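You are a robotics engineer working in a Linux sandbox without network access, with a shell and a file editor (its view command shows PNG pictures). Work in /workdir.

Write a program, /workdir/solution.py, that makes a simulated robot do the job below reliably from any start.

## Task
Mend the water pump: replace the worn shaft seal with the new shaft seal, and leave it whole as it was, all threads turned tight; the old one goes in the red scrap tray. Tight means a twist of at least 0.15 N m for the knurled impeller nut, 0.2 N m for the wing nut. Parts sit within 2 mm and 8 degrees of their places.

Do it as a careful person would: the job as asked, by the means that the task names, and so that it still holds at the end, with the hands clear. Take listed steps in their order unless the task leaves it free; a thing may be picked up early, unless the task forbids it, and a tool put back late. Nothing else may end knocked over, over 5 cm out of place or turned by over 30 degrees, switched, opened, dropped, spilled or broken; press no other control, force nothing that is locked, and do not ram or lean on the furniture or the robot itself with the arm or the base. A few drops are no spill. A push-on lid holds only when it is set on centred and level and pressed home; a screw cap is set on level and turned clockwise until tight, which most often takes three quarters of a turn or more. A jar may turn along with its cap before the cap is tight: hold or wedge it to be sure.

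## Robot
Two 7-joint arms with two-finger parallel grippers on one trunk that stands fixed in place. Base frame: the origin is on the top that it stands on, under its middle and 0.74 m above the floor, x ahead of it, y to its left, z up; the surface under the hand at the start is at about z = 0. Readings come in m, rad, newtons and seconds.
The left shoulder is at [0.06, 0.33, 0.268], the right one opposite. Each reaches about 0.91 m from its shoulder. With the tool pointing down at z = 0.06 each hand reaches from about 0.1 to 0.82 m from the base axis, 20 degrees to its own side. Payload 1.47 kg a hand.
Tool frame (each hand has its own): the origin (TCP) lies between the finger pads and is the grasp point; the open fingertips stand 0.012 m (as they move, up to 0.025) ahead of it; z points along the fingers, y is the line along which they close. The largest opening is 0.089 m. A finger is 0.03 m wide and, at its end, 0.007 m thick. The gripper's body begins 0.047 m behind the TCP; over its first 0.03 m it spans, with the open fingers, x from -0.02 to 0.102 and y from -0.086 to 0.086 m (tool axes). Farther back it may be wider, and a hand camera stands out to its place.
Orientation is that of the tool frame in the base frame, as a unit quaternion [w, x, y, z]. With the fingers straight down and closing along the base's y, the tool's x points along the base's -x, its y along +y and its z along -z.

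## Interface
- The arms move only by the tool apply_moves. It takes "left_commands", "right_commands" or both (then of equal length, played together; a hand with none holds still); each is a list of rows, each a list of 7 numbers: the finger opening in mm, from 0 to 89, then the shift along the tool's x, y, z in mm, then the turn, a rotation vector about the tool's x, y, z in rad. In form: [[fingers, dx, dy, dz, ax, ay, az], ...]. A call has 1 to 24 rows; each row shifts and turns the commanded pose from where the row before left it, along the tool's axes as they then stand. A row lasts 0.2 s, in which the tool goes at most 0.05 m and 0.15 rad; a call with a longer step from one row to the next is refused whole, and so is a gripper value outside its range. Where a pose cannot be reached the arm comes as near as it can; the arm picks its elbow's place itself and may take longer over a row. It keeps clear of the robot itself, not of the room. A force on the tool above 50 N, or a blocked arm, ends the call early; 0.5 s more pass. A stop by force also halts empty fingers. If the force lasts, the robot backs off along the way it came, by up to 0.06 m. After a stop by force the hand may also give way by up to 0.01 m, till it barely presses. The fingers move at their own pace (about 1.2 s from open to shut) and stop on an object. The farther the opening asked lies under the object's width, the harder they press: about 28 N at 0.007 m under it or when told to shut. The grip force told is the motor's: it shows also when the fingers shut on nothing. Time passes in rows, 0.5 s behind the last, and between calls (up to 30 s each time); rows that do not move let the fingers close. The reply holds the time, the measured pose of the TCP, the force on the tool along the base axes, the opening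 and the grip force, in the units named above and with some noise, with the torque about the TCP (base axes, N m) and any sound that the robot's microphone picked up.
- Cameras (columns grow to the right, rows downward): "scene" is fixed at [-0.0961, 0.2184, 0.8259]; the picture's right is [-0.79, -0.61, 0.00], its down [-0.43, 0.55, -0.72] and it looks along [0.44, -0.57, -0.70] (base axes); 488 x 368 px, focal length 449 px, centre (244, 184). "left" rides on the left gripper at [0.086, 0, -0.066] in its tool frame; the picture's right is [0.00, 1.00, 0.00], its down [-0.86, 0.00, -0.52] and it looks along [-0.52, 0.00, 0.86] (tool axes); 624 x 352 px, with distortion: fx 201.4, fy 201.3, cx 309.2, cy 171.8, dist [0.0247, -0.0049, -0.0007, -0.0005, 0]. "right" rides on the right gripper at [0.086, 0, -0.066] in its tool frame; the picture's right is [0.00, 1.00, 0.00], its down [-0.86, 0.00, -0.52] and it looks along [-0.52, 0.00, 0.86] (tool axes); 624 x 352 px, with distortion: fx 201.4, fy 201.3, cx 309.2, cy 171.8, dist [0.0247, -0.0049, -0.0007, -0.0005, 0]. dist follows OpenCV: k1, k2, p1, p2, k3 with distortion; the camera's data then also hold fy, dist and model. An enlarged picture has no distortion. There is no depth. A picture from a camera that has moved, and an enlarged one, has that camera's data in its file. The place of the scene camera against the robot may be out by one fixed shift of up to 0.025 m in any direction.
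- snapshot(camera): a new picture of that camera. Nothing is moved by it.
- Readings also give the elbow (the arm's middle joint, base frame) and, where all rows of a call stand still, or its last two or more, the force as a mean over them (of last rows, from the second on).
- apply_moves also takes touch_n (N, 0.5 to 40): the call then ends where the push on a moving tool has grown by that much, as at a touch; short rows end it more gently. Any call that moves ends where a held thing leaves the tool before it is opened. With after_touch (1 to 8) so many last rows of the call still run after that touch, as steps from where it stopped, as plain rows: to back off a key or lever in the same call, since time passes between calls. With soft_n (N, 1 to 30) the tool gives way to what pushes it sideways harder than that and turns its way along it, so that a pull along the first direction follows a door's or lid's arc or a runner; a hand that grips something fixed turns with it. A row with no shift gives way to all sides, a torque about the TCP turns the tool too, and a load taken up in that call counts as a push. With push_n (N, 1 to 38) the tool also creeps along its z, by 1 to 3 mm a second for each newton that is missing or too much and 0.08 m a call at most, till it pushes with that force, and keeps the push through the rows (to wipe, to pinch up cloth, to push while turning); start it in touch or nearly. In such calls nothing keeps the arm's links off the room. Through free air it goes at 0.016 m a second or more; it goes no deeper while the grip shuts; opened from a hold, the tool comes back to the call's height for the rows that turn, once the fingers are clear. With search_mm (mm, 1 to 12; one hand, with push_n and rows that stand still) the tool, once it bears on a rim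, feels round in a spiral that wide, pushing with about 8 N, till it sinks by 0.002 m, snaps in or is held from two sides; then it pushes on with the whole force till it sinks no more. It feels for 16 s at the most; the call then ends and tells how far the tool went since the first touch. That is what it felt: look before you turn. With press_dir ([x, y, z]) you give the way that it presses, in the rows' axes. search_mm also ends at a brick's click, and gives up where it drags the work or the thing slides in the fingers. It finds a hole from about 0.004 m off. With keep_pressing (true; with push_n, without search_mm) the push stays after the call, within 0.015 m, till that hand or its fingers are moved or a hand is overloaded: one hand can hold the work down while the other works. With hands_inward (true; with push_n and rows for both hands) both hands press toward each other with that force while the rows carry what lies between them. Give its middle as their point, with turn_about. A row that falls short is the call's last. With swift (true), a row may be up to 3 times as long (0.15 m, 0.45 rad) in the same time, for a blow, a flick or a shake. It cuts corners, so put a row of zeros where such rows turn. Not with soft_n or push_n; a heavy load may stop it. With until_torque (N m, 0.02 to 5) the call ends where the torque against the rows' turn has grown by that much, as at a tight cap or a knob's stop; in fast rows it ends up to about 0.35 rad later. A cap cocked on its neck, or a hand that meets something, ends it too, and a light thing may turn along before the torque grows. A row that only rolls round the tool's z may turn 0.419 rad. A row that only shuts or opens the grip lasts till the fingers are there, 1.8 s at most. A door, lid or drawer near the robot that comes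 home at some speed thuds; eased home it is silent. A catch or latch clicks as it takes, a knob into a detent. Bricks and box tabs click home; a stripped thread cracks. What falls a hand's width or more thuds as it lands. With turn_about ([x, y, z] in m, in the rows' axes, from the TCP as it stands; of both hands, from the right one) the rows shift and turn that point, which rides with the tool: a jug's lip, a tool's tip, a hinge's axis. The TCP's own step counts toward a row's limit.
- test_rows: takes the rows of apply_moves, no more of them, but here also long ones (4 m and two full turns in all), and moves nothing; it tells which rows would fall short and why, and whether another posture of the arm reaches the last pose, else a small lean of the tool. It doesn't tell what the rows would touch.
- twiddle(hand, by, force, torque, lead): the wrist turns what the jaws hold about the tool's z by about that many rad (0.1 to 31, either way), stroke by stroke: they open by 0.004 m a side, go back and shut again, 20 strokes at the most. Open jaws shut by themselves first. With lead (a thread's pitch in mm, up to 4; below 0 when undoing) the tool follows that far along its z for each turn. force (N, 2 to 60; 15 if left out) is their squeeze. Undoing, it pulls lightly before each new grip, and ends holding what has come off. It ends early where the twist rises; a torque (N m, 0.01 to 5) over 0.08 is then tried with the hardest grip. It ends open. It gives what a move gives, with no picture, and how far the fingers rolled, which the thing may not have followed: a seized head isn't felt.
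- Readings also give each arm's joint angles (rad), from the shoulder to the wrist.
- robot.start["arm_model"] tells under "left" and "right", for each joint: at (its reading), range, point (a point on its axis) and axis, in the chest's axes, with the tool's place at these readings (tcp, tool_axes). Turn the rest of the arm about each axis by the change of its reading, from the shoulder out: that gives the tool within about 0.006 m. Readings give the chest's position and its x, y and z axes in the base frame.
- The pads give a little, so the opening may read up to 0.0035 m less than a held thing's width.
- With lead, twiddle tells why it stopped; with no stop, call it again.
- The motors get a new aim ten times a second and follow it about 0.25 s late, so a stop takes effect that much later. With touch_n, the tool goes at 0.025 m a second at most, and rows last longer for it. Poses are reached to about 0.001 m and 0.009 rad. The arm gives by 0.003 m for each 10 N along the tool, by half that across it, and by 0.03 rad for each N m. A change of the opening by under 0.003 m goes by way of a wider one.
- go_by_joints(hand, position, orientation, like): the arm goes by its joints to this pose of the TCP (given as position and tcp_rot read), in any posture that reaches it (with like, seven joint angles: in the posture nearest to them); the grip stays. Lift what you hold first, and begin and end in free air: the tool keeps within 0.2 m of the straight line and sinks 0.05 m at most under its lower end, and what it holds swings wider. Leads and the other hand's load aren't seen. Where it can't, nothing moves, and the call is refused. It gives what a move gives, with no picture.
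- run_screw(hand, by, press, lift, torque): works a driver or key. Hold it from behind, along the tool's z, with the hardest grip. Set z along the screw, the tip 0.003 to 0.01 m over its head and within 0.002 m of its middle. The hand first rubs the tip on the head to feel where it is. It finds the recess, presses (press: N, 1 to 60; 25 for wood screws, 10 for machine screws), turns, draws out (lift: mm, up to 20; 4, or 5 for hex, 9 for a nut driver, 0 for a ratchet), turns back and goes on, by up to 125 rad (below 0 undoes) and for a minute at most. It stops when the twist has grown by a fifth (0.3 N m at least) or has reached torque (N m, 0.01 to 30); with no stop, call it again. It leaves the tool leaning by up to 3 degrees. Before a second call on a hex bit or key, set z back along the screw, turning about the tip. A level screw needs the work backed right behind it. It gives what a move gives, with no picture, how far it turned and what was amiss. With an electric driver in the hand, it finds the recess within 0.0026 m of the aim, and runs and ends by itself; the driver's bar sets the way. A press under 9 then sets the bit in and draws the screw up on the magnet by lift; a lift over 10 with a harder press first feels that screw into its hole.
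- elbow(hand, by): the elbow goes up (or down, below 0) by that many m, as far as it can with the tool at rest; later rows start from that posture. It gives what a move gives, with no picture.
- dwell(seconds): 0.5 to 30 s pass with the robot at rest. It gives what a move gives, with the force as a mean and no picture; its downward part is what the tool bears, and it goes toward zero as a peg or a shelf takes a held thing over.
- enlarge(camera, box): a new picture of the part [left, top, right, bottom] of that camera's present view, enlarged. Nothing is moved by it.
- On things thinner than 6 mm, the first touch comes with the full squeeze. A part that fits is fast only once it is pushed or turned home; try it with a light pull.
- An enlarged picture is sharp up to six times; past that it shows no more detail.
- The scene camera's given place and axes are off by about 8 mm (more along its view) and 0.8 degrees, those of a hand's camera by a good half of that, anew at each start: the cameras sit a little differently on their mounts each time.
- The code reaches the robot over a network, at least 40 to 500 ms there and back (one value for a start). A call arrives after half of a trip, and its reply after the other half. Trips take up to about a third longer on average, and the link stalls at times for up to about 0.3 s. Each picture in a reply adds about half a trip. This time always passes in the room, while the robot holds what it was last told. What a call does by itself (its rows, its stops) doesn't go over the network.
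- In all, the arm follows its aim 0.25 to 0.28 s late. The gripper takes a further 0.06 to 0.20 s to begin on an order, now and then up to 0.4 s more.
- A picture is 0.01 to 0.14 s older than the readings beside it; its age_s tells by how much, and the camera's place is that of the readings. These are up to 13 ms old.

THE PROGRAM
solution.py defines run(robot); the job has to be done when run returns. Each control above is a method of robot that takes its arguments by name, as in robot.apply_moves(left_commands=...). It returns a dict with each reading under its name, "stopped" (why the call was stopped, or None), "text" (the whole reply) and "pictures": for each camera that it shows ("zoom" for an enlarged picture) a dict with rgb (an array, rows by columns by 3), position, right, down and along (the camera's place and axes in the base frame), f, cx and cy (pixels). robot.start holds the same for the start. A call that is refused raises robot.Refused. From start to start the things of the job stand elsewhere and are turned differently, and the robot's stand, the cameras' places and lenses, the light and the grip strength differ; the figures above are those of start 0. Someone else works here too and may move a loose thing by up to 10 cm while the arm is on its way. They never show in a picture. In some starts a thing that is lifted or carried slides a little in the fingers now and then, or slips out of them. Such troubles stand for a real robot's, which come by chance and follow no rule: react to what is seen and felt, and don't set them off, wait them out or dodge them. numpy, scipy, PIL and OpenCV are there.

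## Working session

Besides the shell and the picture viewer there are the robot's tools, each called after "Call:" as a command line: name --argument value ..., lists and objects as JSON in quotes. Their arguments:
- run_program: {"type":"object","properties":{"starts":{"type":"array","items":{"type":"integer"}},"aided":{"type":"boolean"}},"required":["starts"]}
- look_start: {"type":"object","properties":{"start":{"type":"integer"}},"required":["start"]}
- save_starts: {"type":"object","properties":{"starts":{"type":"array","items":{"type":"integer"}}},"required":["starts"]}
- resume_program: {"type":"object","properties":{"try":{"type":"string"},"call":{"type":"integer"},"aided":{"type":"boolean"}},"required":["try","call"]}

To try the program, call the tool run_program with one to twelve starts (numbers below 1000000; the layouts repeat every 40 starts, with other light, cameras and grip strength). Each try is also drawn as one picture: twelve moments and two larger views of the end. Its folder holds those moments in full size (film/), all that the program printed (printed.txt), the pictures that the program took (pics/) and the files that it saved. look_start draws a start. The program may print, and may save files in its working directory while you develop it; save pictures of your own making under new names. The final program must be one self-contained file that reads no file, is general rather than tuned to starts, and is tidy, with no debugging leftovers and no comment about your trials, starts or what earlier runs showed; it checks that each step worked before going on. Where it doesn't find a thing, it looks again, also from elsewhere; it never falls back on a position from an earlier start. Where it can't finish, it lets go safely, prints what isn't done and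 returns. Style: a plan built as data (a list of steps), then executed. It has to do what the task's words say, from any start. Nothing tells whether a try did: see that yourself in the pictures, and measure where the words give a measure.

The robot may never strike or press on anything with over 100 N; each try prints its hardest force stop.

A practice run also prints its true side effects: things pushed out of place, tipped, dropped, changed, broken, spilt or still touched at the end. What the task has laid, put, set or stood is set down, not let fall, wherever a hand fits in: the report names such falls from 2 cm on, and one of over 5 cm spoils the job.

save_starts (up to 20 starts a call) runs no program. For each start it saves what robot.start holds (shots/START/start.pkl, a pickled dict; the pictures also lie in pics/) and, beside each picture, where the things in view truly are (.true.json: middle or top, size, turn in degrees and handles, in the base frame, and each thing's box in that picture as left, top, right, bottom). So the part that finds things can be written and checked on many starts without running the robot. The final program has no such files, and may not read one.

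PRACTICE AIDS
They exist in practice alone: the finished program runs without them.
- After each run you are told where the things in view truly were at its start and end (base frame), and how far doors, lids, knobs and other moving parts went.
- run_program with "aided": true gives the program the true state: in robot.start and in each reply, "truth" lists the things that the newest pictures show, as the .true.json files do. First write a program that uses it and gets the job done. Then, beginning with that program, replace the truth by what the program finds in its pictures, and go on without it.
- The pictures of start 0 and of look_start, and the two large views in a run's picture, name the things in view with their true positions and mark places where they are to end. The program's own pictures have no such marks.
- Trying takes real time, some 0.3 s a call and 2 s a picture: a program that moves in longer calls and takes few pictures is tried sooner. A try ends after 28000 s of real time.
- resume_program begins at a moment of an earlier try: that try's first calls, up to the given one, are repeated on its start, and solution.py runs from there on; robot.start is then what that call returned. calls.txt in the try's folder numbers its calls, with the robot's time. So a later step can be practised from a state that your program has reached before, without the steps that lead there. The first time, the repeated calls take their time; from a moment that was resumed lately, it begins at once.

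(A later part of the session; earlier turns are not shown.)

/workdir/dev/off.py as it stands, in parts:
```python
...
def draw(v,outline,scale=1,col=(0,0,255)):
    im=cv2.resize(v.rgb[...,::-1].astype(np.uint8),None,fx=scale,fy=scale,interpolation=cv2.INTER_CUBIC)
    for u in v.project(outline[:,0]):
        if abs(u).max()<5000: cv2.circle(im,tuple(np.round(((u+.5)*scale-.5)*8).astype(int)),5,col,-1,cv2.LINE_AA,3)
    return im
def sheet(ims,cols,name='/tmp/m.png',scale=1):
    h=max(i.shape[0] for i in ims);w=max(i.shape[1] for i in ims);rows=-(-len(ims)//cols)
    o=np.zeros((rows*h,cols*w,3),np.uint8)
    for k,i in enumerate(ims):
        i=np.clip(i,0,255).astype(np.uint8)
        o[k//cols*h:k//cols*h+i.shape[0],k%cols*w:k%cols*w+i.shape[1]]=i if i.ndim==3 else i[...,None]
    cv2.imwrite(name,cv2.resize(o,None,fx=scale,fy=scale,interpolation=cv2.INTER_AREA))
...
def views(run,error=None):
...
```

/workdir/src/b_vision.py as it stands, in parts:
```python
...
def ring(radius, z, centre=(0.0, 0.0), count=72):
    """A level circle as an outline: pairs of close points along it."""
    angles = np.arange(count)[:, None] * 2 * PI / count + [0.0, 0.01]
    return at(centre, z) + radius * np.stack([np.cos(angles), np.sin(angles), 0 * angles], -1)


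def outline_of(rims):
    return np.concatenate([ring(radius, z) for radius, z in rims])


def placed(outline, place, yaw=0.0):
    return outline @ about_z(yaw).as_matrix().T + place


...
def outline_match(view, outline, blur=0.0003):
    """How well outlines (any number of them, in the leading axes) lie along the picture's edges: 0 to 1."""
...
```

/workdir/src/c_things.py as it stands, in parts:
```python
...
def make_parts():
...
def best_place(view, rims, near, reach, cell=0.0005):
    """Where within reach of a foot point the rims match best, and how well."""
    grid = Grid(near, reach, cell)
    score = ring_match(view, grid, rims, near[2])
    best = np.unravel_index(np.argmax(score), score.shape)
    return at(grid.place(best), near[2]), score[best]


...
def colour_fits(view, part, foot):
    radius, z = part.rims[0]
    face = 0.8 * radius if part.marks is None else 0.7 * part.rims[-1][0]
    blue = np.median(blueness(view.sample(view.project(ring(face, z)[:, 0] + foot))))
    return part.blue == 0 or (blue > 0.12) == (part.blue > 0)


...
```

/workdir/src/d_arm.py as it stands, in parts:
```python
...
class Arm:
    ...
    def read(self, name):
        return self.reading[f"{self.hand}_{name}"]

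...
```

```bash
cd /workdir && grep -n "lift_off cover" runs/020_start3/log.txt; grep "measure" runs/020_start3/log.txt; cut -c1-200 runs/020_start3/log.txt | awk '/lift_off cover/{f=1} f' | grep -v "> travel\|< turn\|apply 9  p\|apply 2  p" | head -230
```

```text
199: 292.9  > lift_off cover
   7.9  > measure_pump [204.1, -75.3, 0.0]
  35.3  < measure True [202.9, -70.1, 0.0] -0.03 [0.8, -0.5, -9.7, 8.8, -1.1, -5.4]
 624.5   !! TROUBLE stopped in row 5 (right hand): the held thing left the tool; the commanded pose is now the measured one
 292.9  > lift_off cover
 292.9   > grip_on_pump cover 1.068
 296.4       #135 apply 6  p [203.5, -69.8, 174.3] y0 l0.4 F [0.3, 0.3, 0.0] T 0.02 w54.3 g0 J3 0.3 J7 0.9 
 296.4    < spot cover near [202.9, -70.1, 96.0] True [203.1, -70.8, 96.0] yaw -0.0 TRUE [203.0, -70.0, 116.0] foot 96 yaw -90.0 tilt 0 pic 17
 296.4    > close_on cover S([202.9, -70.1, 142.0] y-0 t0)
 298.9       #138 apply 1  p [203.3, -69.6, 162.2] y0 l0.2 F [0.5, 0.5, 0.2] T 0.04 w54.3 g0 J3 0.4 J7 0.9 
 300.6       #139 apply 5 touch=6 p [202.2, -69.0, 142.2] y0 l0.4 F [-0.4, -0.4, 0.3] T 0.02 w54.3 g0 J3 0.4 J7 0.9 
 302.4    < hold [-0.4, 0.0, 46.2] gap 40.3
 304.7     #141 apply 8 touch=14 p [204.1, -69.8, 173.3] y-0 l0.3 F [-0.3, 0.4, -4.0] T -0.04 w40.3 g28 J3 0.3 J7 0.9 
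 304.7  > park
 304.7   < best_stance S([144.0, 140.3, 46.2] y80 t0)
 304.7   > lower S([144.0, 140.3, 46.2] y80 t0) table
 306.0       #142 apply 1  p [204.8, -70.3, 174.5] y-0 l0.4 F [-1.0, -0.3, -4.9] T -0.01 w40.3 g28 J3 0.3 J7 0.9 
 308.9       #143 apply 10  p [146.5, 140.6, 177.3] y80 l0.8 F [-0.5, -0.6, -4.3] T 0.01 w40.3 g28 J3 0.5 J7 0.0 
 310.6       #144 apply 5  p [144.6, 140.8, 68.2] y80 l0.2 F [-1.0, -1.3, -3.3] T 0.0 w40.3 g28 J3 0.5 J7 0.2 
 311.6      #145 apply 1  p [144.5, 140.2, 66.1] y80 l0.2 F [-0.8, 1.0, -4.5] T 0.03 w40.3 g27 J3 0.5 J7 0.2 
 313.0      #146 apply 3 touch=3 p [145.9, 140.3, 53.7] y80 l0.2 F [0.7, 0.1, -4.7] T 0.0 w40.3 g28 J3 0.4 J7 0.2 
 315.0      #147 apply 9 touch=2.5 p [145.4, 140.7, 46.3] y80 l0.2 F [-0.7, -0.3, -2.7] T 0.05 w40.3 g28 J3 0.4 J7 0.2 stopped in row 6 : the force on the tool changed by as much as was asked
 315.0    > let_go table [145.3, 140.4, 0.0]
 316.2       #148 apply 1  p [145.4, 140.8, 46.3] y80 l0.2 F [-0.6, 0.0, -0.5] T 0.01 w54.7 g0 J3 0.4 J7 0.2 
 317.7       #149 apply 4  p [145.3, 139.6, 91.8] y80 l0.2 F [-0.2, 0.2, -0.2] T 0.02 w54.7 g0 J3 0.4 J7 0.1 
 317.7   < spot cover near [145.3, 140.4, 0.0] True [145.1, 139.8, 0.0] yaw 80.2 TRUE [145.0, 140.0, 20.0] foot 0 yaw -10.0 tilt 0 pic 18
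 317.7  > lift_off knurled nut
 317.7   > unscrew knurled nut
 317.7    > grip_on_pump knurled nut 2.300
 324.1        #152 apply 20  p [202.5, -69.9, 162.4] y-70 l0.1 F [-0.4, 0.2, 0.4] T 0.01 w31.7 g0 J3 0.4 J7 2.1 
 324.1     < spot knurled nut near [202.9, -70.1, 104.0] True [202.7, -70.8, 104.0] yaw 0.0 TRUE [203.0, -70.0, 110.0] foot 104 yaw -90.0 tilt 0 pic 19
 324.1     > close_on knurled nut S([202.9, -70.1, 132.0] y-71 t0)
 326.5        #155 apply 1  p [202.5, -70.1, 152.3] y-70 l0.1 F [-0.3, -0.4, -0.4] T -0.03 w31.7 g0 J3 0.4 J7 2.1 
 328.2        #156 apply 5 touch=6 p [202.4, -70.4, 133.9] y-70 l0.1 F [0.2, 0.1, -0.1] T 0.02 w31.7 g0 J3 0.5 J7 2.1 
 329.8     < hold [0.8, -0.0, 27.5] gap 21.7
 333.3       #158 apply 12 push_=3 p [203.4, -70.0, 132.4] y-167 l0.3 F [3.1, 0.1, -4.8] T 0.05 w21.7 g28 J3 -0.3 J7 -2.1 
 337.8       #159 apply 13  p [203.0, -69.8, 134.5] y-71 l0.2 F [0.5, 1.7, -0.4] T -0.02 w31.8 g0 J3 0.5 J7 2.0 
 342.8       #161 apply 12 push_=3 p [203.2, -70.1, 133.3] y-167 l0.1 F [2.1, -1.9, -2.9] T 0.01 w22.3 g28 J3 -0.3 J7 -2.2 
 347.1       #162 apply 13  p [202.3, -69.9, 134.6] y-71 l0.2 F [-0.1, 0.1, -0.3] T 0.0 w31.4 g0 J3 0.6 J7 2.0 
 352.1       #164 apply 12 push_=3 p [202.8, -70.1, 134.5] y-167 l0.4 F [-0.9, 1.2, -3.3] T -0.01 w21.7 g28 J3 -0.2 J7 -2.2 
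 355.9       #165 apply 13  p [202.8, -70.5, 135.7] y-71 l0.2 F [0.0, -0.4, 0.6] T 0.0 w31.5 g0 J3 0.7 J7 2.0 
 360.9       #167 apply 12 push_=3 p [202.8, -70.2, 134.7] y-167 l0.2 F [0.2, 0.0, -2.5] T 0.0 w21.8 g28 J3 -0.2 J7 -2.2 
 364.6       #168 apply 13  p [202.9, -70.2, 137.1] y-71 l0.1 F [0.3, 0.1, -0.6] T -0.03 w31.8 g0 J3 0.7 J7 1.9 
 369.5       #170 apply 12 push_=3 p [202.6, -70.1, 135.6] y-167 l0.2 F [-0.3, -0.8, -1.1] T -0.04 w22.1 g28 J3 -0.2 J7 -2.2 
 373.2       #171 apply 13  p [202.9, -70.0, 136.6] y-71 l0.3 F [0.5, 1.1, 0.4] T 0.02 w31.9 g0 J3 0.7 J7 1.9 
 378.3       #173 apply 12 push_=3 p [202.8, -70.3, 137.2] y-167 l0.1 F [0.6, 0.1, -2.3] T 0.04 w21.7 g28 J3 -0.2 J7 -2.2 
 381.8       #174 apply 13  p [203.0, -70.7, 137.6] y-70 l0.2 F [0.0, -0.5, 0.2] T -0.01 w32.1 g0 J3 0.7 J7 1.9 
 386.7       #176 apply 12 push_=3 p [202.9, -70.2, 137.7] y-167 l0.4 F [-0.7, 0.9, -2.9] T 0.02 w21.4 g27 J3 -0.1 J7 -2.2 
 390.2       #177 apply 13  p [202.5, -70.1, 139.1] y-70 l0.1 F [-0.3, -0.1, 0.2] T -0.03 w31.5 g0 J3 0.7 J7 1.9 
 395.0       #179 apply 12 push_=3 p [203.3, -70.2, 138.5] y-167 l0.4 F [4.0, -0.6, -3.7] T 0.02 w22.0 g27 J3 -0.1 J7 -2.2 
 395.0    > comes_off 4 3
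 396.4       #180 apply 3 push_=4 p [203.3, -70.2, 138.5] y-167 l0.4 F [4.2, 1.2, -5.2] T -0.02 w22.0 g28 J3 -0.1 J7 -2.2 
 396.4    < comes_off False
 400.6       #181 apply 13  p [202.0, -70.4, 140.0] y-71 l0.2 F [-0.3, -0.3, 0.0] T -0.02 w31.7 g0 J3 0.8 J7 1.9 
 405.7       #183 apply 12 push_=3 p [202.7, -69.4, 149.4] y-166 l0.2 F [0.4, -0.2, -0.5] T 0.0 w22.1 g28 J3 -0.1 J7 -2.2 
 406.8     #184 apply 2 touch=14 p [202.8, -69.3, 149.4] y-166 l0.3 F [0.0, -0.3, -0.4] T 0.0 w22.1 g28 J3 -0.1 J7 -2.2 
 406.8  > park
 406.8   < best_stance S([287.9, 131.9, 28.0] y64 t0)
 406.8   > lower S([287.9, 131.9, 28.0] y64 t0) table
 408.1       #185 apply 1  p [202.7, -69.1, 157.7] y-166 l0.3 F [0.7, -0.2, 0.1] T -0.02 w22.1 g28 J3 -0.1 J7 -2.2 
 412.1       #186 apply 16  p [289.1, 130.6, 157.1] y64 l0.1 F [-0.2, 0.1, -0.5] T -0.03 w22.1 g28 J3 0.1 J7 0.0 
 413.8       #187 apply 5  p [289.2, 130.8, 47.1] y64 l0.1 F [-0.7, 0.7, -1.3] T -0.01 w22.1 g28 J3 0.0 J7 0.0 
 414.7      #188 apply 1  p [287.9, 132.1, 48.1] y64 l0.1 F [-0.5, -1.4, -0.3] T -0.01 w22.1 g28 J3 0.0 J7 0.0 
 416.1      #189 apply 3 touch=3 p [287.8, 131.6, 36.0] y64 l0.1 F [0.5, -0.8, 0.2] T 0.01 w22.1 g28 J3 0.0 J7 0.0 
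 418.0      #190 apply 9 touch=2.5 p [288.2, 132.4, 28.1] y64 l0.1 F [0.1, 0.0, 0.4] T 0.0 w22.1 g28 J3 0.0 J7 0.0 stopped in row 6 : the force on the tool changed by as much as was asked
 418.0    > let_go table [288.2, 132.4, 0.0]
 419.3       #191 apply 1  p [288.2, 132.1, 27.9] y64 l0.2 F [0.6, -1.0, -0.6] T 0.01 w31.3 g0 J3 0.0 J7 0.0 
 420.9       #192 apply 4  p [287.2, 131.4, 73.9] y64 l0.2 F [0.3, -0.5, 0.0] T 0.03 w31.3 g0 J3 0.0 J7 0.0 
 420.9   < spot knurled nut near [288.2, 132.4, 0.0] True [288.6, 132.8, 0.0] yaw 134.2 TRUE [288.0, 133.0, 6.0] foot 0 yaw -8.0 tilt 0 pic 20
 420.9  > lift_off impeller
 420.9   > grip_on_pump impeller 1.068
 424.9    < spot impeller near [202.9, -70.1, 88.0] False None yaw 0.0 TRUE [203.0, -70.0, 96.0] foot 88 yaw -90.0 tilt 0 pic 21
 424.9    > overlook [202.9, -70.1, 0.0] 0.200
 427.9    > check_pump
 427.9    < check_pump True
 427.9    < spot impeller near [202.9, -70.1, 88.0] True [202.9, -70.7, 88.0] yaw 0.0 TRUE [203.0, -70.0, 96.0] foot 88 yaw -90.0 tilt 0 pic 23
 427.9    > close_on impeller S([202.9, -70.1, 121.2] y-0 t0)
 432.2       #201 apply 1  p [202.8, -69.5, 141.7] y0 l0.2 F [0.2, 0.5, 0.7] T 0.0 w33.1 g0 J3 0.1 J7 1.0 
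 434.0       #202 apply 5 touch=6 p [202.9, -70.5, 122.2] y0 l0.2 F [-1.9, -0.2, -0.5] T 0.01 w33.1 g0 J3 0.1 J7 1.0 
 435.9    < hold [-0.4, 0.0, 32.8] gap 22.1
 438.2     #204 apply 8 touch=14 p [202.9, -69.5, 154.4] y-0 l0.4 F [0.1, 0.0, -1.8] T -0.01 w22.1 g28 J3 0.1 J7 1.0 
 438.2  > park
 438.2   < best_stance S([276.1, 228.3, 32.8] y69 t0)
 438.2   > lower S([276.1, 228.3, 32.8] y69 t0) table
 439.5       #205 apply 1  p [202.6, -69.3, 161.6] y-0 l0.4 F [-0.1, 1.4, -0.6] T -0.03 w22.1 g28 J3 0.1 J7 1.0 
 443.7       #207 apply 5  p [277.0, 228.7, 51.3] y69 l0.1 F [0.5, -0.1, -1.1] T -0.03 w22.1 g28 J3 0.1 J7 0.1 
 444.6      #208 apply 1  p [275.3, 228.9, 53.1] y69 l0.3 F [-0.6, -0.7, -0.8] T -0.01 w22.1 g28 J3 0.1 J7 0.1 
 446.0      #209 apply 3 touch=3 p [275.6, 227.9, 41.2] y69 l0.3 F [-0.2, -0.2, -1.1] T 0.01 w22.1 g28 J3 0.1 J7 0.1 
 448.1      #210 apply 9 touch=2.5 p [276.4, 228.6, 33.1] y69 l0.2 F [-0.3, 0.1, 0.8] T 0.02 w22.1 g28 J3 0.1 J7 0.1 stopped in row 7 : the force on the tool changed by as much as was asked
 448.1    > let_go table [276.1, 228.2, 0.0]
 449.4       #211 apply 1  p [275.2, 228.6, 33.1] y69 l0.2 F [0.2, -0.1, 0.3] T -0.01 w33.1 g0 J3 0.1 J7 0.1 
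 451.0       #212 apply 4  p [276.0, 228.8, 77.8] y69 l0.2 F [0.2, 0.2, 0.2] T -0.01 w33.1 g0 J3 0.1 J7 0.1 
 451.0   < spot impeller near [276.1, 228.2, 0.0] True [275.2, 227.5, 0.0] yaw 69.0 TRUE [275.0, 228.0, 8.0] foot 0 yaw -21.0 tilt 0 pic 24
 451.0  > lift_off worn seal
 451.0   > grip_on_pump worn seal 1.068
 456.0       #215 apply 11  p [201.5, -70.5, 159.1] y0 l0.3 F [0.3, 0.0, -1.2] T 0.02 w35.1 g0 J3 0.1 J7 1.0 
 456.0    < spot worn seal near [202.9, -70.1, 76.0] True [202.7, -70.1, 76.0] yaw 0.0 TRUE [203.0, -70.0, 82.0] foot 76 yaw -90.0 tilt 0 pic 25
 456.0    > close_on worn seal S([202.9, -70.1, 103.2] y-0 t0)
 457.7       #217 apply 3  p [202.0, -71.7, 123.3] y0 l0.2 F [-0.9, 0.8, -0.7] T 0.02 w35.1 g0 J3 0.1 J7 1.0 
 458.6       #218 apply 1  p [201.6, -69.5, 123.1] y0 l0.2 F [0.2, 0.0, -0.4] T 0.0 w35.1 g0 J3 0.1 J7 1.0 
 460.4       #219 apply 5 touch=6 p [202.2, -69.0, 102.1] y0 l0.2 F [-1.2, 0.3, -0.6] T 0.02 w35.1 g0 J3 0.1 J7 1.0 
 462.1    < hold [-0.5, 0.0, 27.7] gap 24.9
 465.0     #221 apply 11 touch=14 p [204.1, -71.1, 149.9] y-0 l0.4 F [0.2, -0.6, 0.3] T -0.01 w24.9 g28 J3 0.1 J7 1.0 
 465.0  > check_tray
 465.0   > overlook [279.0, -272.9, 0.0] 0.200 0.030
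 468.6  < best_stance S([279.5, -270.8, 31.7] y0 t0)
 468.6  > lower S([279.5, -270.8, 31.7] y0 t0) tray
 473.3      #225 apply 6  p [278.2, -270.8, 51.0] y-0 l0.4 F [-1.1, -0.1, -0.3] T -0.01 w24.9 g28 J3 -0.5 J7 0.6 
 474.2     #226 apply 1  p [280.3, -271.0, 52.0] y0 l0.3 F [0.4, 1.0, 0.2] T -0.04 w24.9 g28 J3 -0.5 J7 0.6 
 475.6     #227 apply 3 touch=3 p [280.5, -271.2, 39.6] y0 l0.3 F [0.3, -0.1, 0.2] T 0.03 w24.9 g28 J3 -0.5 J7 0.6 
 477.6     #228 apply 9 touch=2.5 p [281.0, -270.7, 31.6] y0 l0.3 F [0.7, 0.0, -0.1] T 0.04 w24.9 g28 J3 -0.6 J7 0.6 stopped in row 7 : the force on the tool changed by as much as was asked
 477.6   > let_go tray [280.4, -270.8, 4.0]
 478.7      #229 apply 1  p [281.0, -270.8, 31.6] y0 l0.3 F [-1.1, 0.1, 0.2] T -0.02 w34.7 g0 J3 -0.6 J7 0.6 
 480.2      #230 apply 4  p [280.9, -271.3, 77.5] y0 l0.2 F [0.5, -0.2, -1.3] T 0.0 w34.7 g0 J3 -0.5 J7 0.6 
 480.2  < spot worn seal near [280.4, -270.8, 4.0] True [279.8, -271.0, 4.0] yaw 0.2 TRUE [280.0, -271.0, 10.0] foot 4 yaw -89.0 tilt 0 pic 27
 480.2  > pick_up new seal
 480.2   < best_stance S([263.5, -175.9, 28.8] y-77 t7)
 486.5      #232 apply 12  p [263.0, -176.9, 73.9] y-77 l7.2 F [-0.5, -0.3, -0.3] T -0.03 w34.7 g0 J3 -0.1 J7 1.8 
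 486.5   < spot new seal near [262.8, -172.9, 0.0] True [262.8, -172.0, 0.0] yaw 0.0 TRUE [263.0, -172.0, 6.0] foot 0 yaw -42.0 tilt 0 pic 28
 486.5   > close_on new seal S([263.5, -174.9, 28.8] y-77 t7)
 489.0      #235 apply 1  p [262.9, -174.8, 48.6] y-77 l7.3 F [-0.7, -0.1, -0.6] T -0.03 w34.7 g0 J3 -0.2 J7 1.8 
 490.7      #236 apply 5 touch=6 p [262.5, -174.7, 28.3] y-77 l7.2 F [-1.3, -0.7, -0.7] T 0.07 w34.7 g0 J3 -0.2 J7 1.7 
 492.4   < hold [0.7, -0.0, 28.3] gap 24.8
 493.9     #238 apply 4  p [263.3, -173.7, 75.6] y-77 l6.7 F [-0.5, -0.1, -0.4] T -0.02 w24.8 g28 J3 -0.1 J7 1.9 
 493.9  > park
 493.9   < best_stance S([300.2, 18.6, 28.2] y84 t7)
 493.9   > lower S([300.2, 18.6, 28.2] y84 t7) table
 500.3       #240 apply 20  p [298.8, 19.5, 157.7] y84 l7.5 F [-0.6, 0.1, -0.4] T 0.0 w24.8 g28 J3 -0.2 J7 -0.4 
 502.1       #241 apply 5  p [299.6, 19.4, 47.5] y83 l7.4 F [-0.7, -0.2, 0.3] T 0.0 w24.8 g28 J3 -0.3 J7 -0.5 
 503.0      #242 apply 1  p [300.7, 18.1, 48.3] y84 l6.9 F [-0.1, 0.2, -0.8] T 0.03 w24.8 g28 J3 -0.3 J7 -0.5 
 504.3      #243 apply 3 touch=3 p [300.6, 18.4, 35.2] y84 l6.9 F [-0.6, -0.3, -0.5] T 0.02 w24.8 g28 J3 -0.2 J7 -0.5 
 506.3      #244 apply 9 touch=2.5 p [300.6, 18.0, 28.4] y84 l6.9 F [0.8, -0.4, 0.6] T 0.03 w24.8 g28 J3 -0.2 J7 -0.5 stopped in row 6 : the force on the tool changed by as much as was asked
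 506.3    > let_go table [300.3, 15.3, 0.0]
 507.4       #245 apply 1  p [300.6, 18.0, 28.4] y84 l6.9 F [0.3, -0.5, 0.4] T -0.03 w34.5 g0 J3 -0.2 J7 -0.5 
 508.9       #246 apply 4  p [301.7, 18.3, 73.9] y84 l6.8 F [0.8, -0.2, -0.6] T -0.03 w34.5 g0 J3 -0.2 J7 -0.5 
 508.9   < spot new seal near [300.3, 15.3, 0.0] True [300.3, 15.3, 0.0] yaw 161.0 TRUE [300.0, 16.0, 6.0] foot 0 yaw 119.0 tilt 0 pic 29
 508.9  > pick_up new seal
 508.9   < best_stance S([300.3, 15.3, 27.2] y69 t0)
 512.9      #248 apply 4  p [301.5, 15.0, 72.9] y70 l0.2 F [-0.4, -1.1, 0.1] T 0.03 w34.5 g0 J3 -0.3 J7 -0.3 
 512.9   < spot new seal near [300.3, 15.3, 0.0] True [300.1, 15.0, 0.0] yaw 161.0 TRUE [300.0, 16.0, 6.0] foot 0 yaw 119.0 tilt 0 pic 30
 512.9   > close_on new seal S([300.1, 15.0, 27.2] y69 t0)
 515.4      #251 apply 1  p [299.8, 15.4, 46.5] y69 l0.4 F [0.4, 0.2, 0.5] T -0.02 w34.5 g0 J3 -0.2 J7 -0.3 
 517.1      #252 apply 5 touch=6 p [299.9, 14.8, 27.1] y69 l0.4 F [0.4, -0.2, 0.5] T 0.01 w34.5 g0 J3 -0.2 J7 -0.3 
 518.6   < hold [0.2, 0.0, 27.1] gap 24.6
 520.1     #254 apply 4  p [299.3, 15.3, 72.7] y69 l0.2 F [0.4, -1.2, 0.1] T -0.02 w24.6 g28 J3 -0.2 J7 -0.3 
 520.1  > insert new seal
 520.1   > overlook [202.9, -70.1, 0.0] 0.200 0.050 -0.477
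 521.5       #255 apply 3  p [300.9, 14.5, 200.2] y69 l0.2 F [0.4, 1.5, -1.5] T -0.03 w24.6 g28 J3 -0.2 J7 -0.2 
 523.4       #256 apply 6  p [203.5, -119.5, 199.7] y84 l0.2 F [-1.4, 0.4, -0.4] T 0.01 w24.6 g28 J3 -0.2 J7 -0.3 
 523.4   > check_pump
 523.4   < check_pump True
 525.2      #258 apply 3  p [201.9, -69.1, 158.3] y88 l0.1 F [0.6, -0.2, -0.3] T 0.01 w24.6 g28 J3 -0.2 J7 -0.4 
 526.1     #259 apply 1  p [203.5, -71.0, 157.4] y88 l0.5 F [-0.1, 0.9, 0.0] T 0.0 w24.6 g28 J3 -0.2 J7 -0.4 
 527.4     #260 apply 3 touch=3 p [203.7, -71.1, 144.0] y88 l0.5 F [0.0, -0.1, 0.4] T -0.01 w24.6 g28 J3 -0.2 J7 -0.4 
 528.3     #261 apply 1  p [203.3, -71.0, 145.4] y88 l0.4 F [-0.3, 0.3, -1.6] T 0.02 w24.6 g28 J3 -0.2 J7 -0.4 
 530.3     #262 apply 12 touch=3 p [202.8, -70.7, 128.7] y88 l0.3 F [0.4, -0.9, 0.9] T 0.0 w24.6 g28 J3 -0.2 J7 -0.4 stopped in row 6 : the force on the tool changed by as much as was asked
 533.9     #263 apply 8 push_=12 searc=4 p [202.8, -71.2, 101.9] y89 l1.3 F [-0.8, -0.1, 0.6] T 0.01 w24.6 g28 J3 -0.2 J7 -0.4 the right tool went since the first touch: [-0.0001, -0.0006, -0.0267] | 
 535.8     #264 apply 6 push_=12 p [203.0, -70.8, 101.6] y89 l1.3 F [-3.6, -5.8, 10.5] T -0.02 w24.6 g28 J3 -0.2 J7 -0.4 
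 535.8  > let_go pump [202.9, -70.1, 76.0]
 537.5     #265 apply 1  p [203.0, -70.8, 101.5] y89 l1.4 F [-0.5, -0.2, 0.6] T 0.02 w34.6 g0 J3 -0.2 J7 -0.4 
 539.0     #266 apply 4  p [202.5, -71.1, 141.8] y89 l1.4 F [1.3, -0.2, -0.4] T 0.01 w34.6 g0 J3 -0.2 J7 -0.4 
 539.0  < spot new seal near [202.9, -70.1, 76.0] True [202.9, -70.1, 76.0] yaw 180.3 TRUE [203.0, -70.0, 82.0] foot 76 yaw 137.0 tilt 0 pic 32
 539.0  > pick_up impeller
 539.0   < best_stance S([275.2, 227.5, 33.2] y69 t0)
 542.0      #268 apply 1  p [202.6, -71.3, 149.6] y89 l1.4 F [-0.1, 0.7, 0.1] T -0.04 w32.7 g0 J3 -0.2 J7 -0.4 
 544.9      #269 apply 7  p [276.6, 227.7, 149.2] y69 l0.1 F [-1.0, 0.4, 0.0] T -0.04 w32.7 g0 J3 -0.2 J7 -0.1 
 546.4      #270 apply 4  p [276.3, 227.8, 74.4] y69 l0.1 F [-0.2, 0.7, 0.5] T 0.01 w32.7 g0 J3 -0.1 J7 -0.1 
 546.4   < spot impeller near [275.2, 227.5, 0.0] True [275.4, 227.7, 0.0] yaw 69.0 TRUE [275.0, 228.0, 8.0] foot 0 yaw -21.0 tilt 0 pic 33
 546.4   > close_on impeller S([275.4, 227.7, 33.2] y69 t0)
 549.7      #273 apply 1  p [274.8, 227.2, 53.0] y69 l0.2 F [-0.5, -0.2, 0.1] T 0.01 w32.7 g0 J3 -0.1 J7 -0.1 
 551.4      #274 apply 5 touch=6 p [274.8, 227.8, 34.5] y69 l0.1 F [-0.3, 0.6, -1.1] T 0.0 w32.7 g0 J3 -0.2 J7 -0.1 
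 553.1   < hold [0.0, 0.0, 33.2] gap 21.7
 554.6     #276 apply 4  p [274.9, 227.4, 78.5] y69 l0.4 F [0.3, -0.3, -1.6] T -0.01 w21.7 g28 J3 -0.2 J7 -0.1 
 554.6  > insert impeller
 554.6   > overlook [202.9, -70.1, 0.0] 0.200 0.050 1.070
 556.1       #277 apply 3  p [276.7, 225.1, 201.3] y69 l0.4 F [-0.2, 0.5, -0.9] T 0.0 w21.7 g28 J3 -0.1 J7 -0.0 
 559.0       #278 apply 11  p [152.6, -75.6, 197.4] y13 l0.1 F [0.4, -0.5, -0.2] T 0.0 w21.7 g28 J3 -0.1 J7 1.1 
 559.0   > check_pump
 559.0   < check_pump True
 560.8      #280 apply 3  p [202.6, -72.7, 161.5] y0 l0.3 F [-0.8, 0.4, -0.9] T 0.0 w21.7 g28 J3 -0.1 J7 1.1 
 561.7     #281 apply 1  p [203.2, -69.5, 163.1] y-0 l0.5 F [0.2, 0.1, -2.1] T 0.03 w21.7 g27 J3 -0.2 J7 1.1 
 563.0     #282 apply 3 touch=3 p [203.0, -68.3, 151.5] y-0 l0.5 F [0.7, 0.0, -1.6] T 0.0 w21.7 g28 J3 -0.2 J7 1.1 
 564.0     #283 apply 1  p [203.1, -70.6, 151.5] y0 l0.2 F [0.3, -0.4, -1.0] T -0.04 w21.7 g28 J3 -0.1 J7 1.1 
 565.9     #284 apply 9 touch=3 p [202.7, -70.5, 134.0] y0 l0.2 F [-0.7, 1.2, -2.0] T -0.01 w21.7 g29 J3 -0.1 J7 1.1 stopped in row 6 : the force on the tool changed by as much as was asked
 584.0     #285 apply 8 push_=12 searc=4 p [201.3, -70.4, 120.3] y0 l2.1 F [7.5, 1.8, 6.9] T 0.02 w21.7 g28 J3 -0.1 J7 1.2 the right tool went since the first touch: [-0.0011, -0.0002, -0.0012]
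 585.9     #286 apply 6 push_=12 p [201.4, -70.3, 120.2] y0 l2.0 F [7.3, -1.7, 12.5] T -0.01 w21.7 g28 J3 -0.1 J7 1.2 
 585.9  > let_go pump [202.9, -70.1, 88.0]
 587.9     #287 apply 1  p [201.4, -70.5, 120.2] y0 l2.0 F [0.4, 0.2, -1.1] T 0.0 w33.2 g0 J3 -0.1 J7 1.2 
 589.4     #288 apply 4  p [198.7, -73.1, 157.1] y0 l1.5 F [0.6, 0.3, 0.3] T -0.02 w33.2 g0 J3 -0.1 J7 1.1 
 589.4  < spot impeller near [202.9, -70.1, 88.0] False [202.9, -70.1, 88.0] yaw 0.2 TRUE [203.0, -70.0, 96.0] foot 88 yaw -90.0 tilt 0 pic 35
 589.4  > recover
 591.2     #290 apply 1  p [198.6, -73.1, 158.2] y0 l1.5 F [1.0, -0.1, 0.5] T -0.01 w43.5 g0 J3 -0.1 J7 1.1 
 592.8     #291 apply 4  p [197.9, -72.2, 203.6] y0 l1.5 F [0.1, 0.2, 0.1] T 0.01 w43.5 g0 J3 -0.1 J7 1.1 
 592.8  < spot impeller near [202.9, -70.1, 88.0] True [202.3, -70.6, 88.0] yaw 0.2 TRUE [203.0, -70.0, 96.0] foot 88 yaw -90.0 tilt 0 pic 36
 592.8  > pick_up knurled nut
 592.8   < best_stance S([288.6, 132.8, 28.0] y64 t0)
 598.5      #293 apply 10  p [284.6, 129.3, 62.1] y64 l0.9 F [0.0, -0.3, 0.0] T 0.0 w32.4 g0 J3 -0.1 J7 -0.1 
 598.5   < spot knurled nut near [288.6, 132.8, 0.0] True [288.6, 133.0, 0.0] yaw 134.2 TRUE [288.0, 133.0, 6.0] foot 0 yaw -8.0 tilt 0 pic 37
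 598.5   > close_on knurled nut S([288.6, 133.0, 28.0] y64 t0)
 601.0      #296 apply 1  p [288.5, 133.8, 49.0] y64 l0.2 F [-0.2, -0.1, 0.1] T 0.01 w32.4 g0 J3 -0.1 J7 -0.1 
 602.7      #297 apply 5 touch=6 p [289.3, 133.9, 30.1] y64 l0.2 F [0.6, 0.6, -0.9] T -0.01 w32.4 g0 J3 -0.1 J7 -0.1 
 604.4   < hold [-0.4, 0.0, 27.7] gap 21.8
 605.9     #299 apply 4  p [287.5, 133.4, 73.0] y64 l0.4 F [-0.9, -0.6, 0.0] T 0.02 w21.8 g28 J3 -0.1 J7 -0.0 
 605.9  > insert knurled nut
 605.9   > overlook [202.9, -70.1, 0.0] 0.200 0.050 0.842
 607.4       #300 apply 3  p [287.3, 131.7, 200.5] y64 l0.4 F [0.4, 0.3, -0.3] T -0.01 w21.8 g28 J3 -0.1 J7 -0.0 
 609.9   > check_pump
 609.9   < check_pump True
 611.7      #303 apply 3  p [202.0, -69.1, 157.6] y13 l0.4 F [0.3, 0.4, -0.7] T 0.0 w21.8 g27 J3 -0.1 J7 0.9 
 612.6     #304 apply 1  p [203.0, -70.2, 157.3] y13 l0.4 F [0.3, -0.8, 0.4] T -0.03 w21.8 g28 J3 -0.1 J7 0.9 
 613.9     #305 apply 3 touch=3 p [203.7, -70.6, 145.2] y13 l0.4 F [-0.5, -0.7, 0.4] T 0.01 w21.8 g27 J3 -0.1 J7 0.9 
 614.8     #306 apply 1  p [203.6, -69.6, 145.6] y13 l0.3 F [-0.8, 0.1, -0.6] T -0.03 w21.8 g28 J3 -0.1 J7 0.9 
 616.4     #307 apply 4 touch=3 p [203.5, -70.2, 137.2] y13 l0.3 F [-0.8, 0.0, -0.1] T 0.01 w21.8 g28 J3 -0.1 J7 0.9 stopped in row 4 : the force on the tool changed by as much as was asked
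 616.4  > start_thread knurled nut
 620.5     #308 apply 17 push_=4 p [202.5, -70.6, 136.8] y-119 l0.2 F [-2.3, -2.1, 3.2] T 0.0 w21.8 g28 J3 0.4 J7 2.9 
 622.9     #309 apply 17 push_=4 p [201.7, -70.2, 136.8] y-175 l0.3 F [-2.7, -1.1, 8.0] T -0.03 w21.8 g28 J3 1.1 J7 3.1 right hand out of reach, approached as far as the arm can: row 8 (row 8: the arm
 622.9   !! TROUBLE a pose is out of reach
 622.9  > recover
 624.5     #310 apply 6  p [201.7, -72.0, 164.3] y-175 l0.4 F [-1.1, -0.7, -0.4] T 0.0 w0.0 g21 J3 1.0 J7 3.0 stopped in row 5 : the held thing left the tool; 
 624.5   !! TROUBLE stopped in row 5 (right hand): the held thing left the tool; the commanded pose is now the measured one
 624.5  > recover
 625.8     #311 apply 1  p [201.6, -71.9, 164.1] y-175 l0.4 F [0.6, 0.0, 0.1] T -0.01 w9.9 g0 J3 1.0 J7 3.0 
 627.3     #312 apply 4  p [202.9, -72.7, 209.2] y-175 l0.4 F [0.1, -0.2, -0.5] T 0.0 w9.9 g0 J3 0.9 J7 3.0 
 627.3  > pick_up knurled nut
 627.3   > search knurled nut
 627.3    > overlook [201.7, -72.0, 0.0] 0.270 0.020 0.000
 632.9        #313 apply 24  p [193.6, -86.3, 259.2] y21 l0.3 F [0.4, -0.1, -0.6] T 0.0 w32.1 g0 J3 0.7 J7 0.1 
 634.8        #314 apply 6  p [192.6, -89.3, 270.0] y61 l0.0 F [0.6, 0.2, -1.0] T 0.0 w32.1 g0 J3 0.6 J7 -0.5 
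 634.8    > pick_out knurled nut View [201.7, -72.0, 0.0] 0.130
 634.8     < spot knurled nut near [185.7, -7.2, 0.0] False [201.7, -72.0, 0.0] yaw 134.2 TRUE [202.0, -71.0, 115.0] foot 109 yaw 107.0 tilt 0 pic 40
 634.8     < spot knurled nut near [187.3, -191.2, 0.0] False [201.7, -72.0, 0.0] yaw 134.2 TRUE [202.0, -71.0, 115.0] foot 109 yaw 107.0 tilt 0 pic 41
 634.8     < spot knurled nut near [200.1, -55.2, 0.0] False [201.7, -72.0, 0.0] yaw 134.2 TRUE [202.0, -71.0, 115.0] foot 109 yaw 107.0 tilt 0 pic 42
 634.8     < spot knurled nut near [201.7, -128.0, 0.0] False [201.7, -72.0, 0.0] yaw 134.2 TRUE [202.0, -71.0, 115.0] foot 109 yaw 107.0 tilt 0 pic 43
 634.8    < pick_out False
```

```bash
cd /workdir && cat > dev/t10.py <<'E'
exec(open('/workdir/dev/off.py').read())
M,V=views('020_start3'); parts=make_parts(); ims=[]
for k,name,near in((21,'impeller',(.2029,-.0701,.088)),(35,'impeller',(.2029,-.0701,.088)),(24,'impeller',(.2761,.2282,0)),(25,'worn seal',(.2029,-.0701,.076)),(19,'knurled nut',(.2029,-.0701,.104)),(32,'new seal',(.2029,-.0701,.076))):
    v=V[k];p=parts[name];near=np.array(near)
    foot,s=best_place(v,p.rims,near,.005)
    print(k,name,(foot-near)*1000,s.round(2),np.array([outline_match(v,placed(ring(*r),foot)) for r in p.rims]),colour_fits(v,p,foot))
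    ims.append(draw(v,placed(outline_of(p.rims),foot),1,(0,255,0)))
sheet(ims,2)
E
python3 dev/t10.py
```

```text
21 impeller [ 0.  -0.5  0. ] 0.47 [0.71 0.57 0.1 ] True
35 impeller [-0.5 -0.5  0. ] 0.49 [0.71 0.61 0.17] True
24 impeller [-0.5 -0.5  0. ] 0.61 [0.68 0.96 0.33] True
25 worn seal [0. 0. 0.] 0.55 [0.66 0.49] True
19 knurled nut [ 0. -1.  0.] 0.84 [0.9  0.89] True
32 new seal [0. 0. 0.] 0.61 [0.74 0.54] True
```

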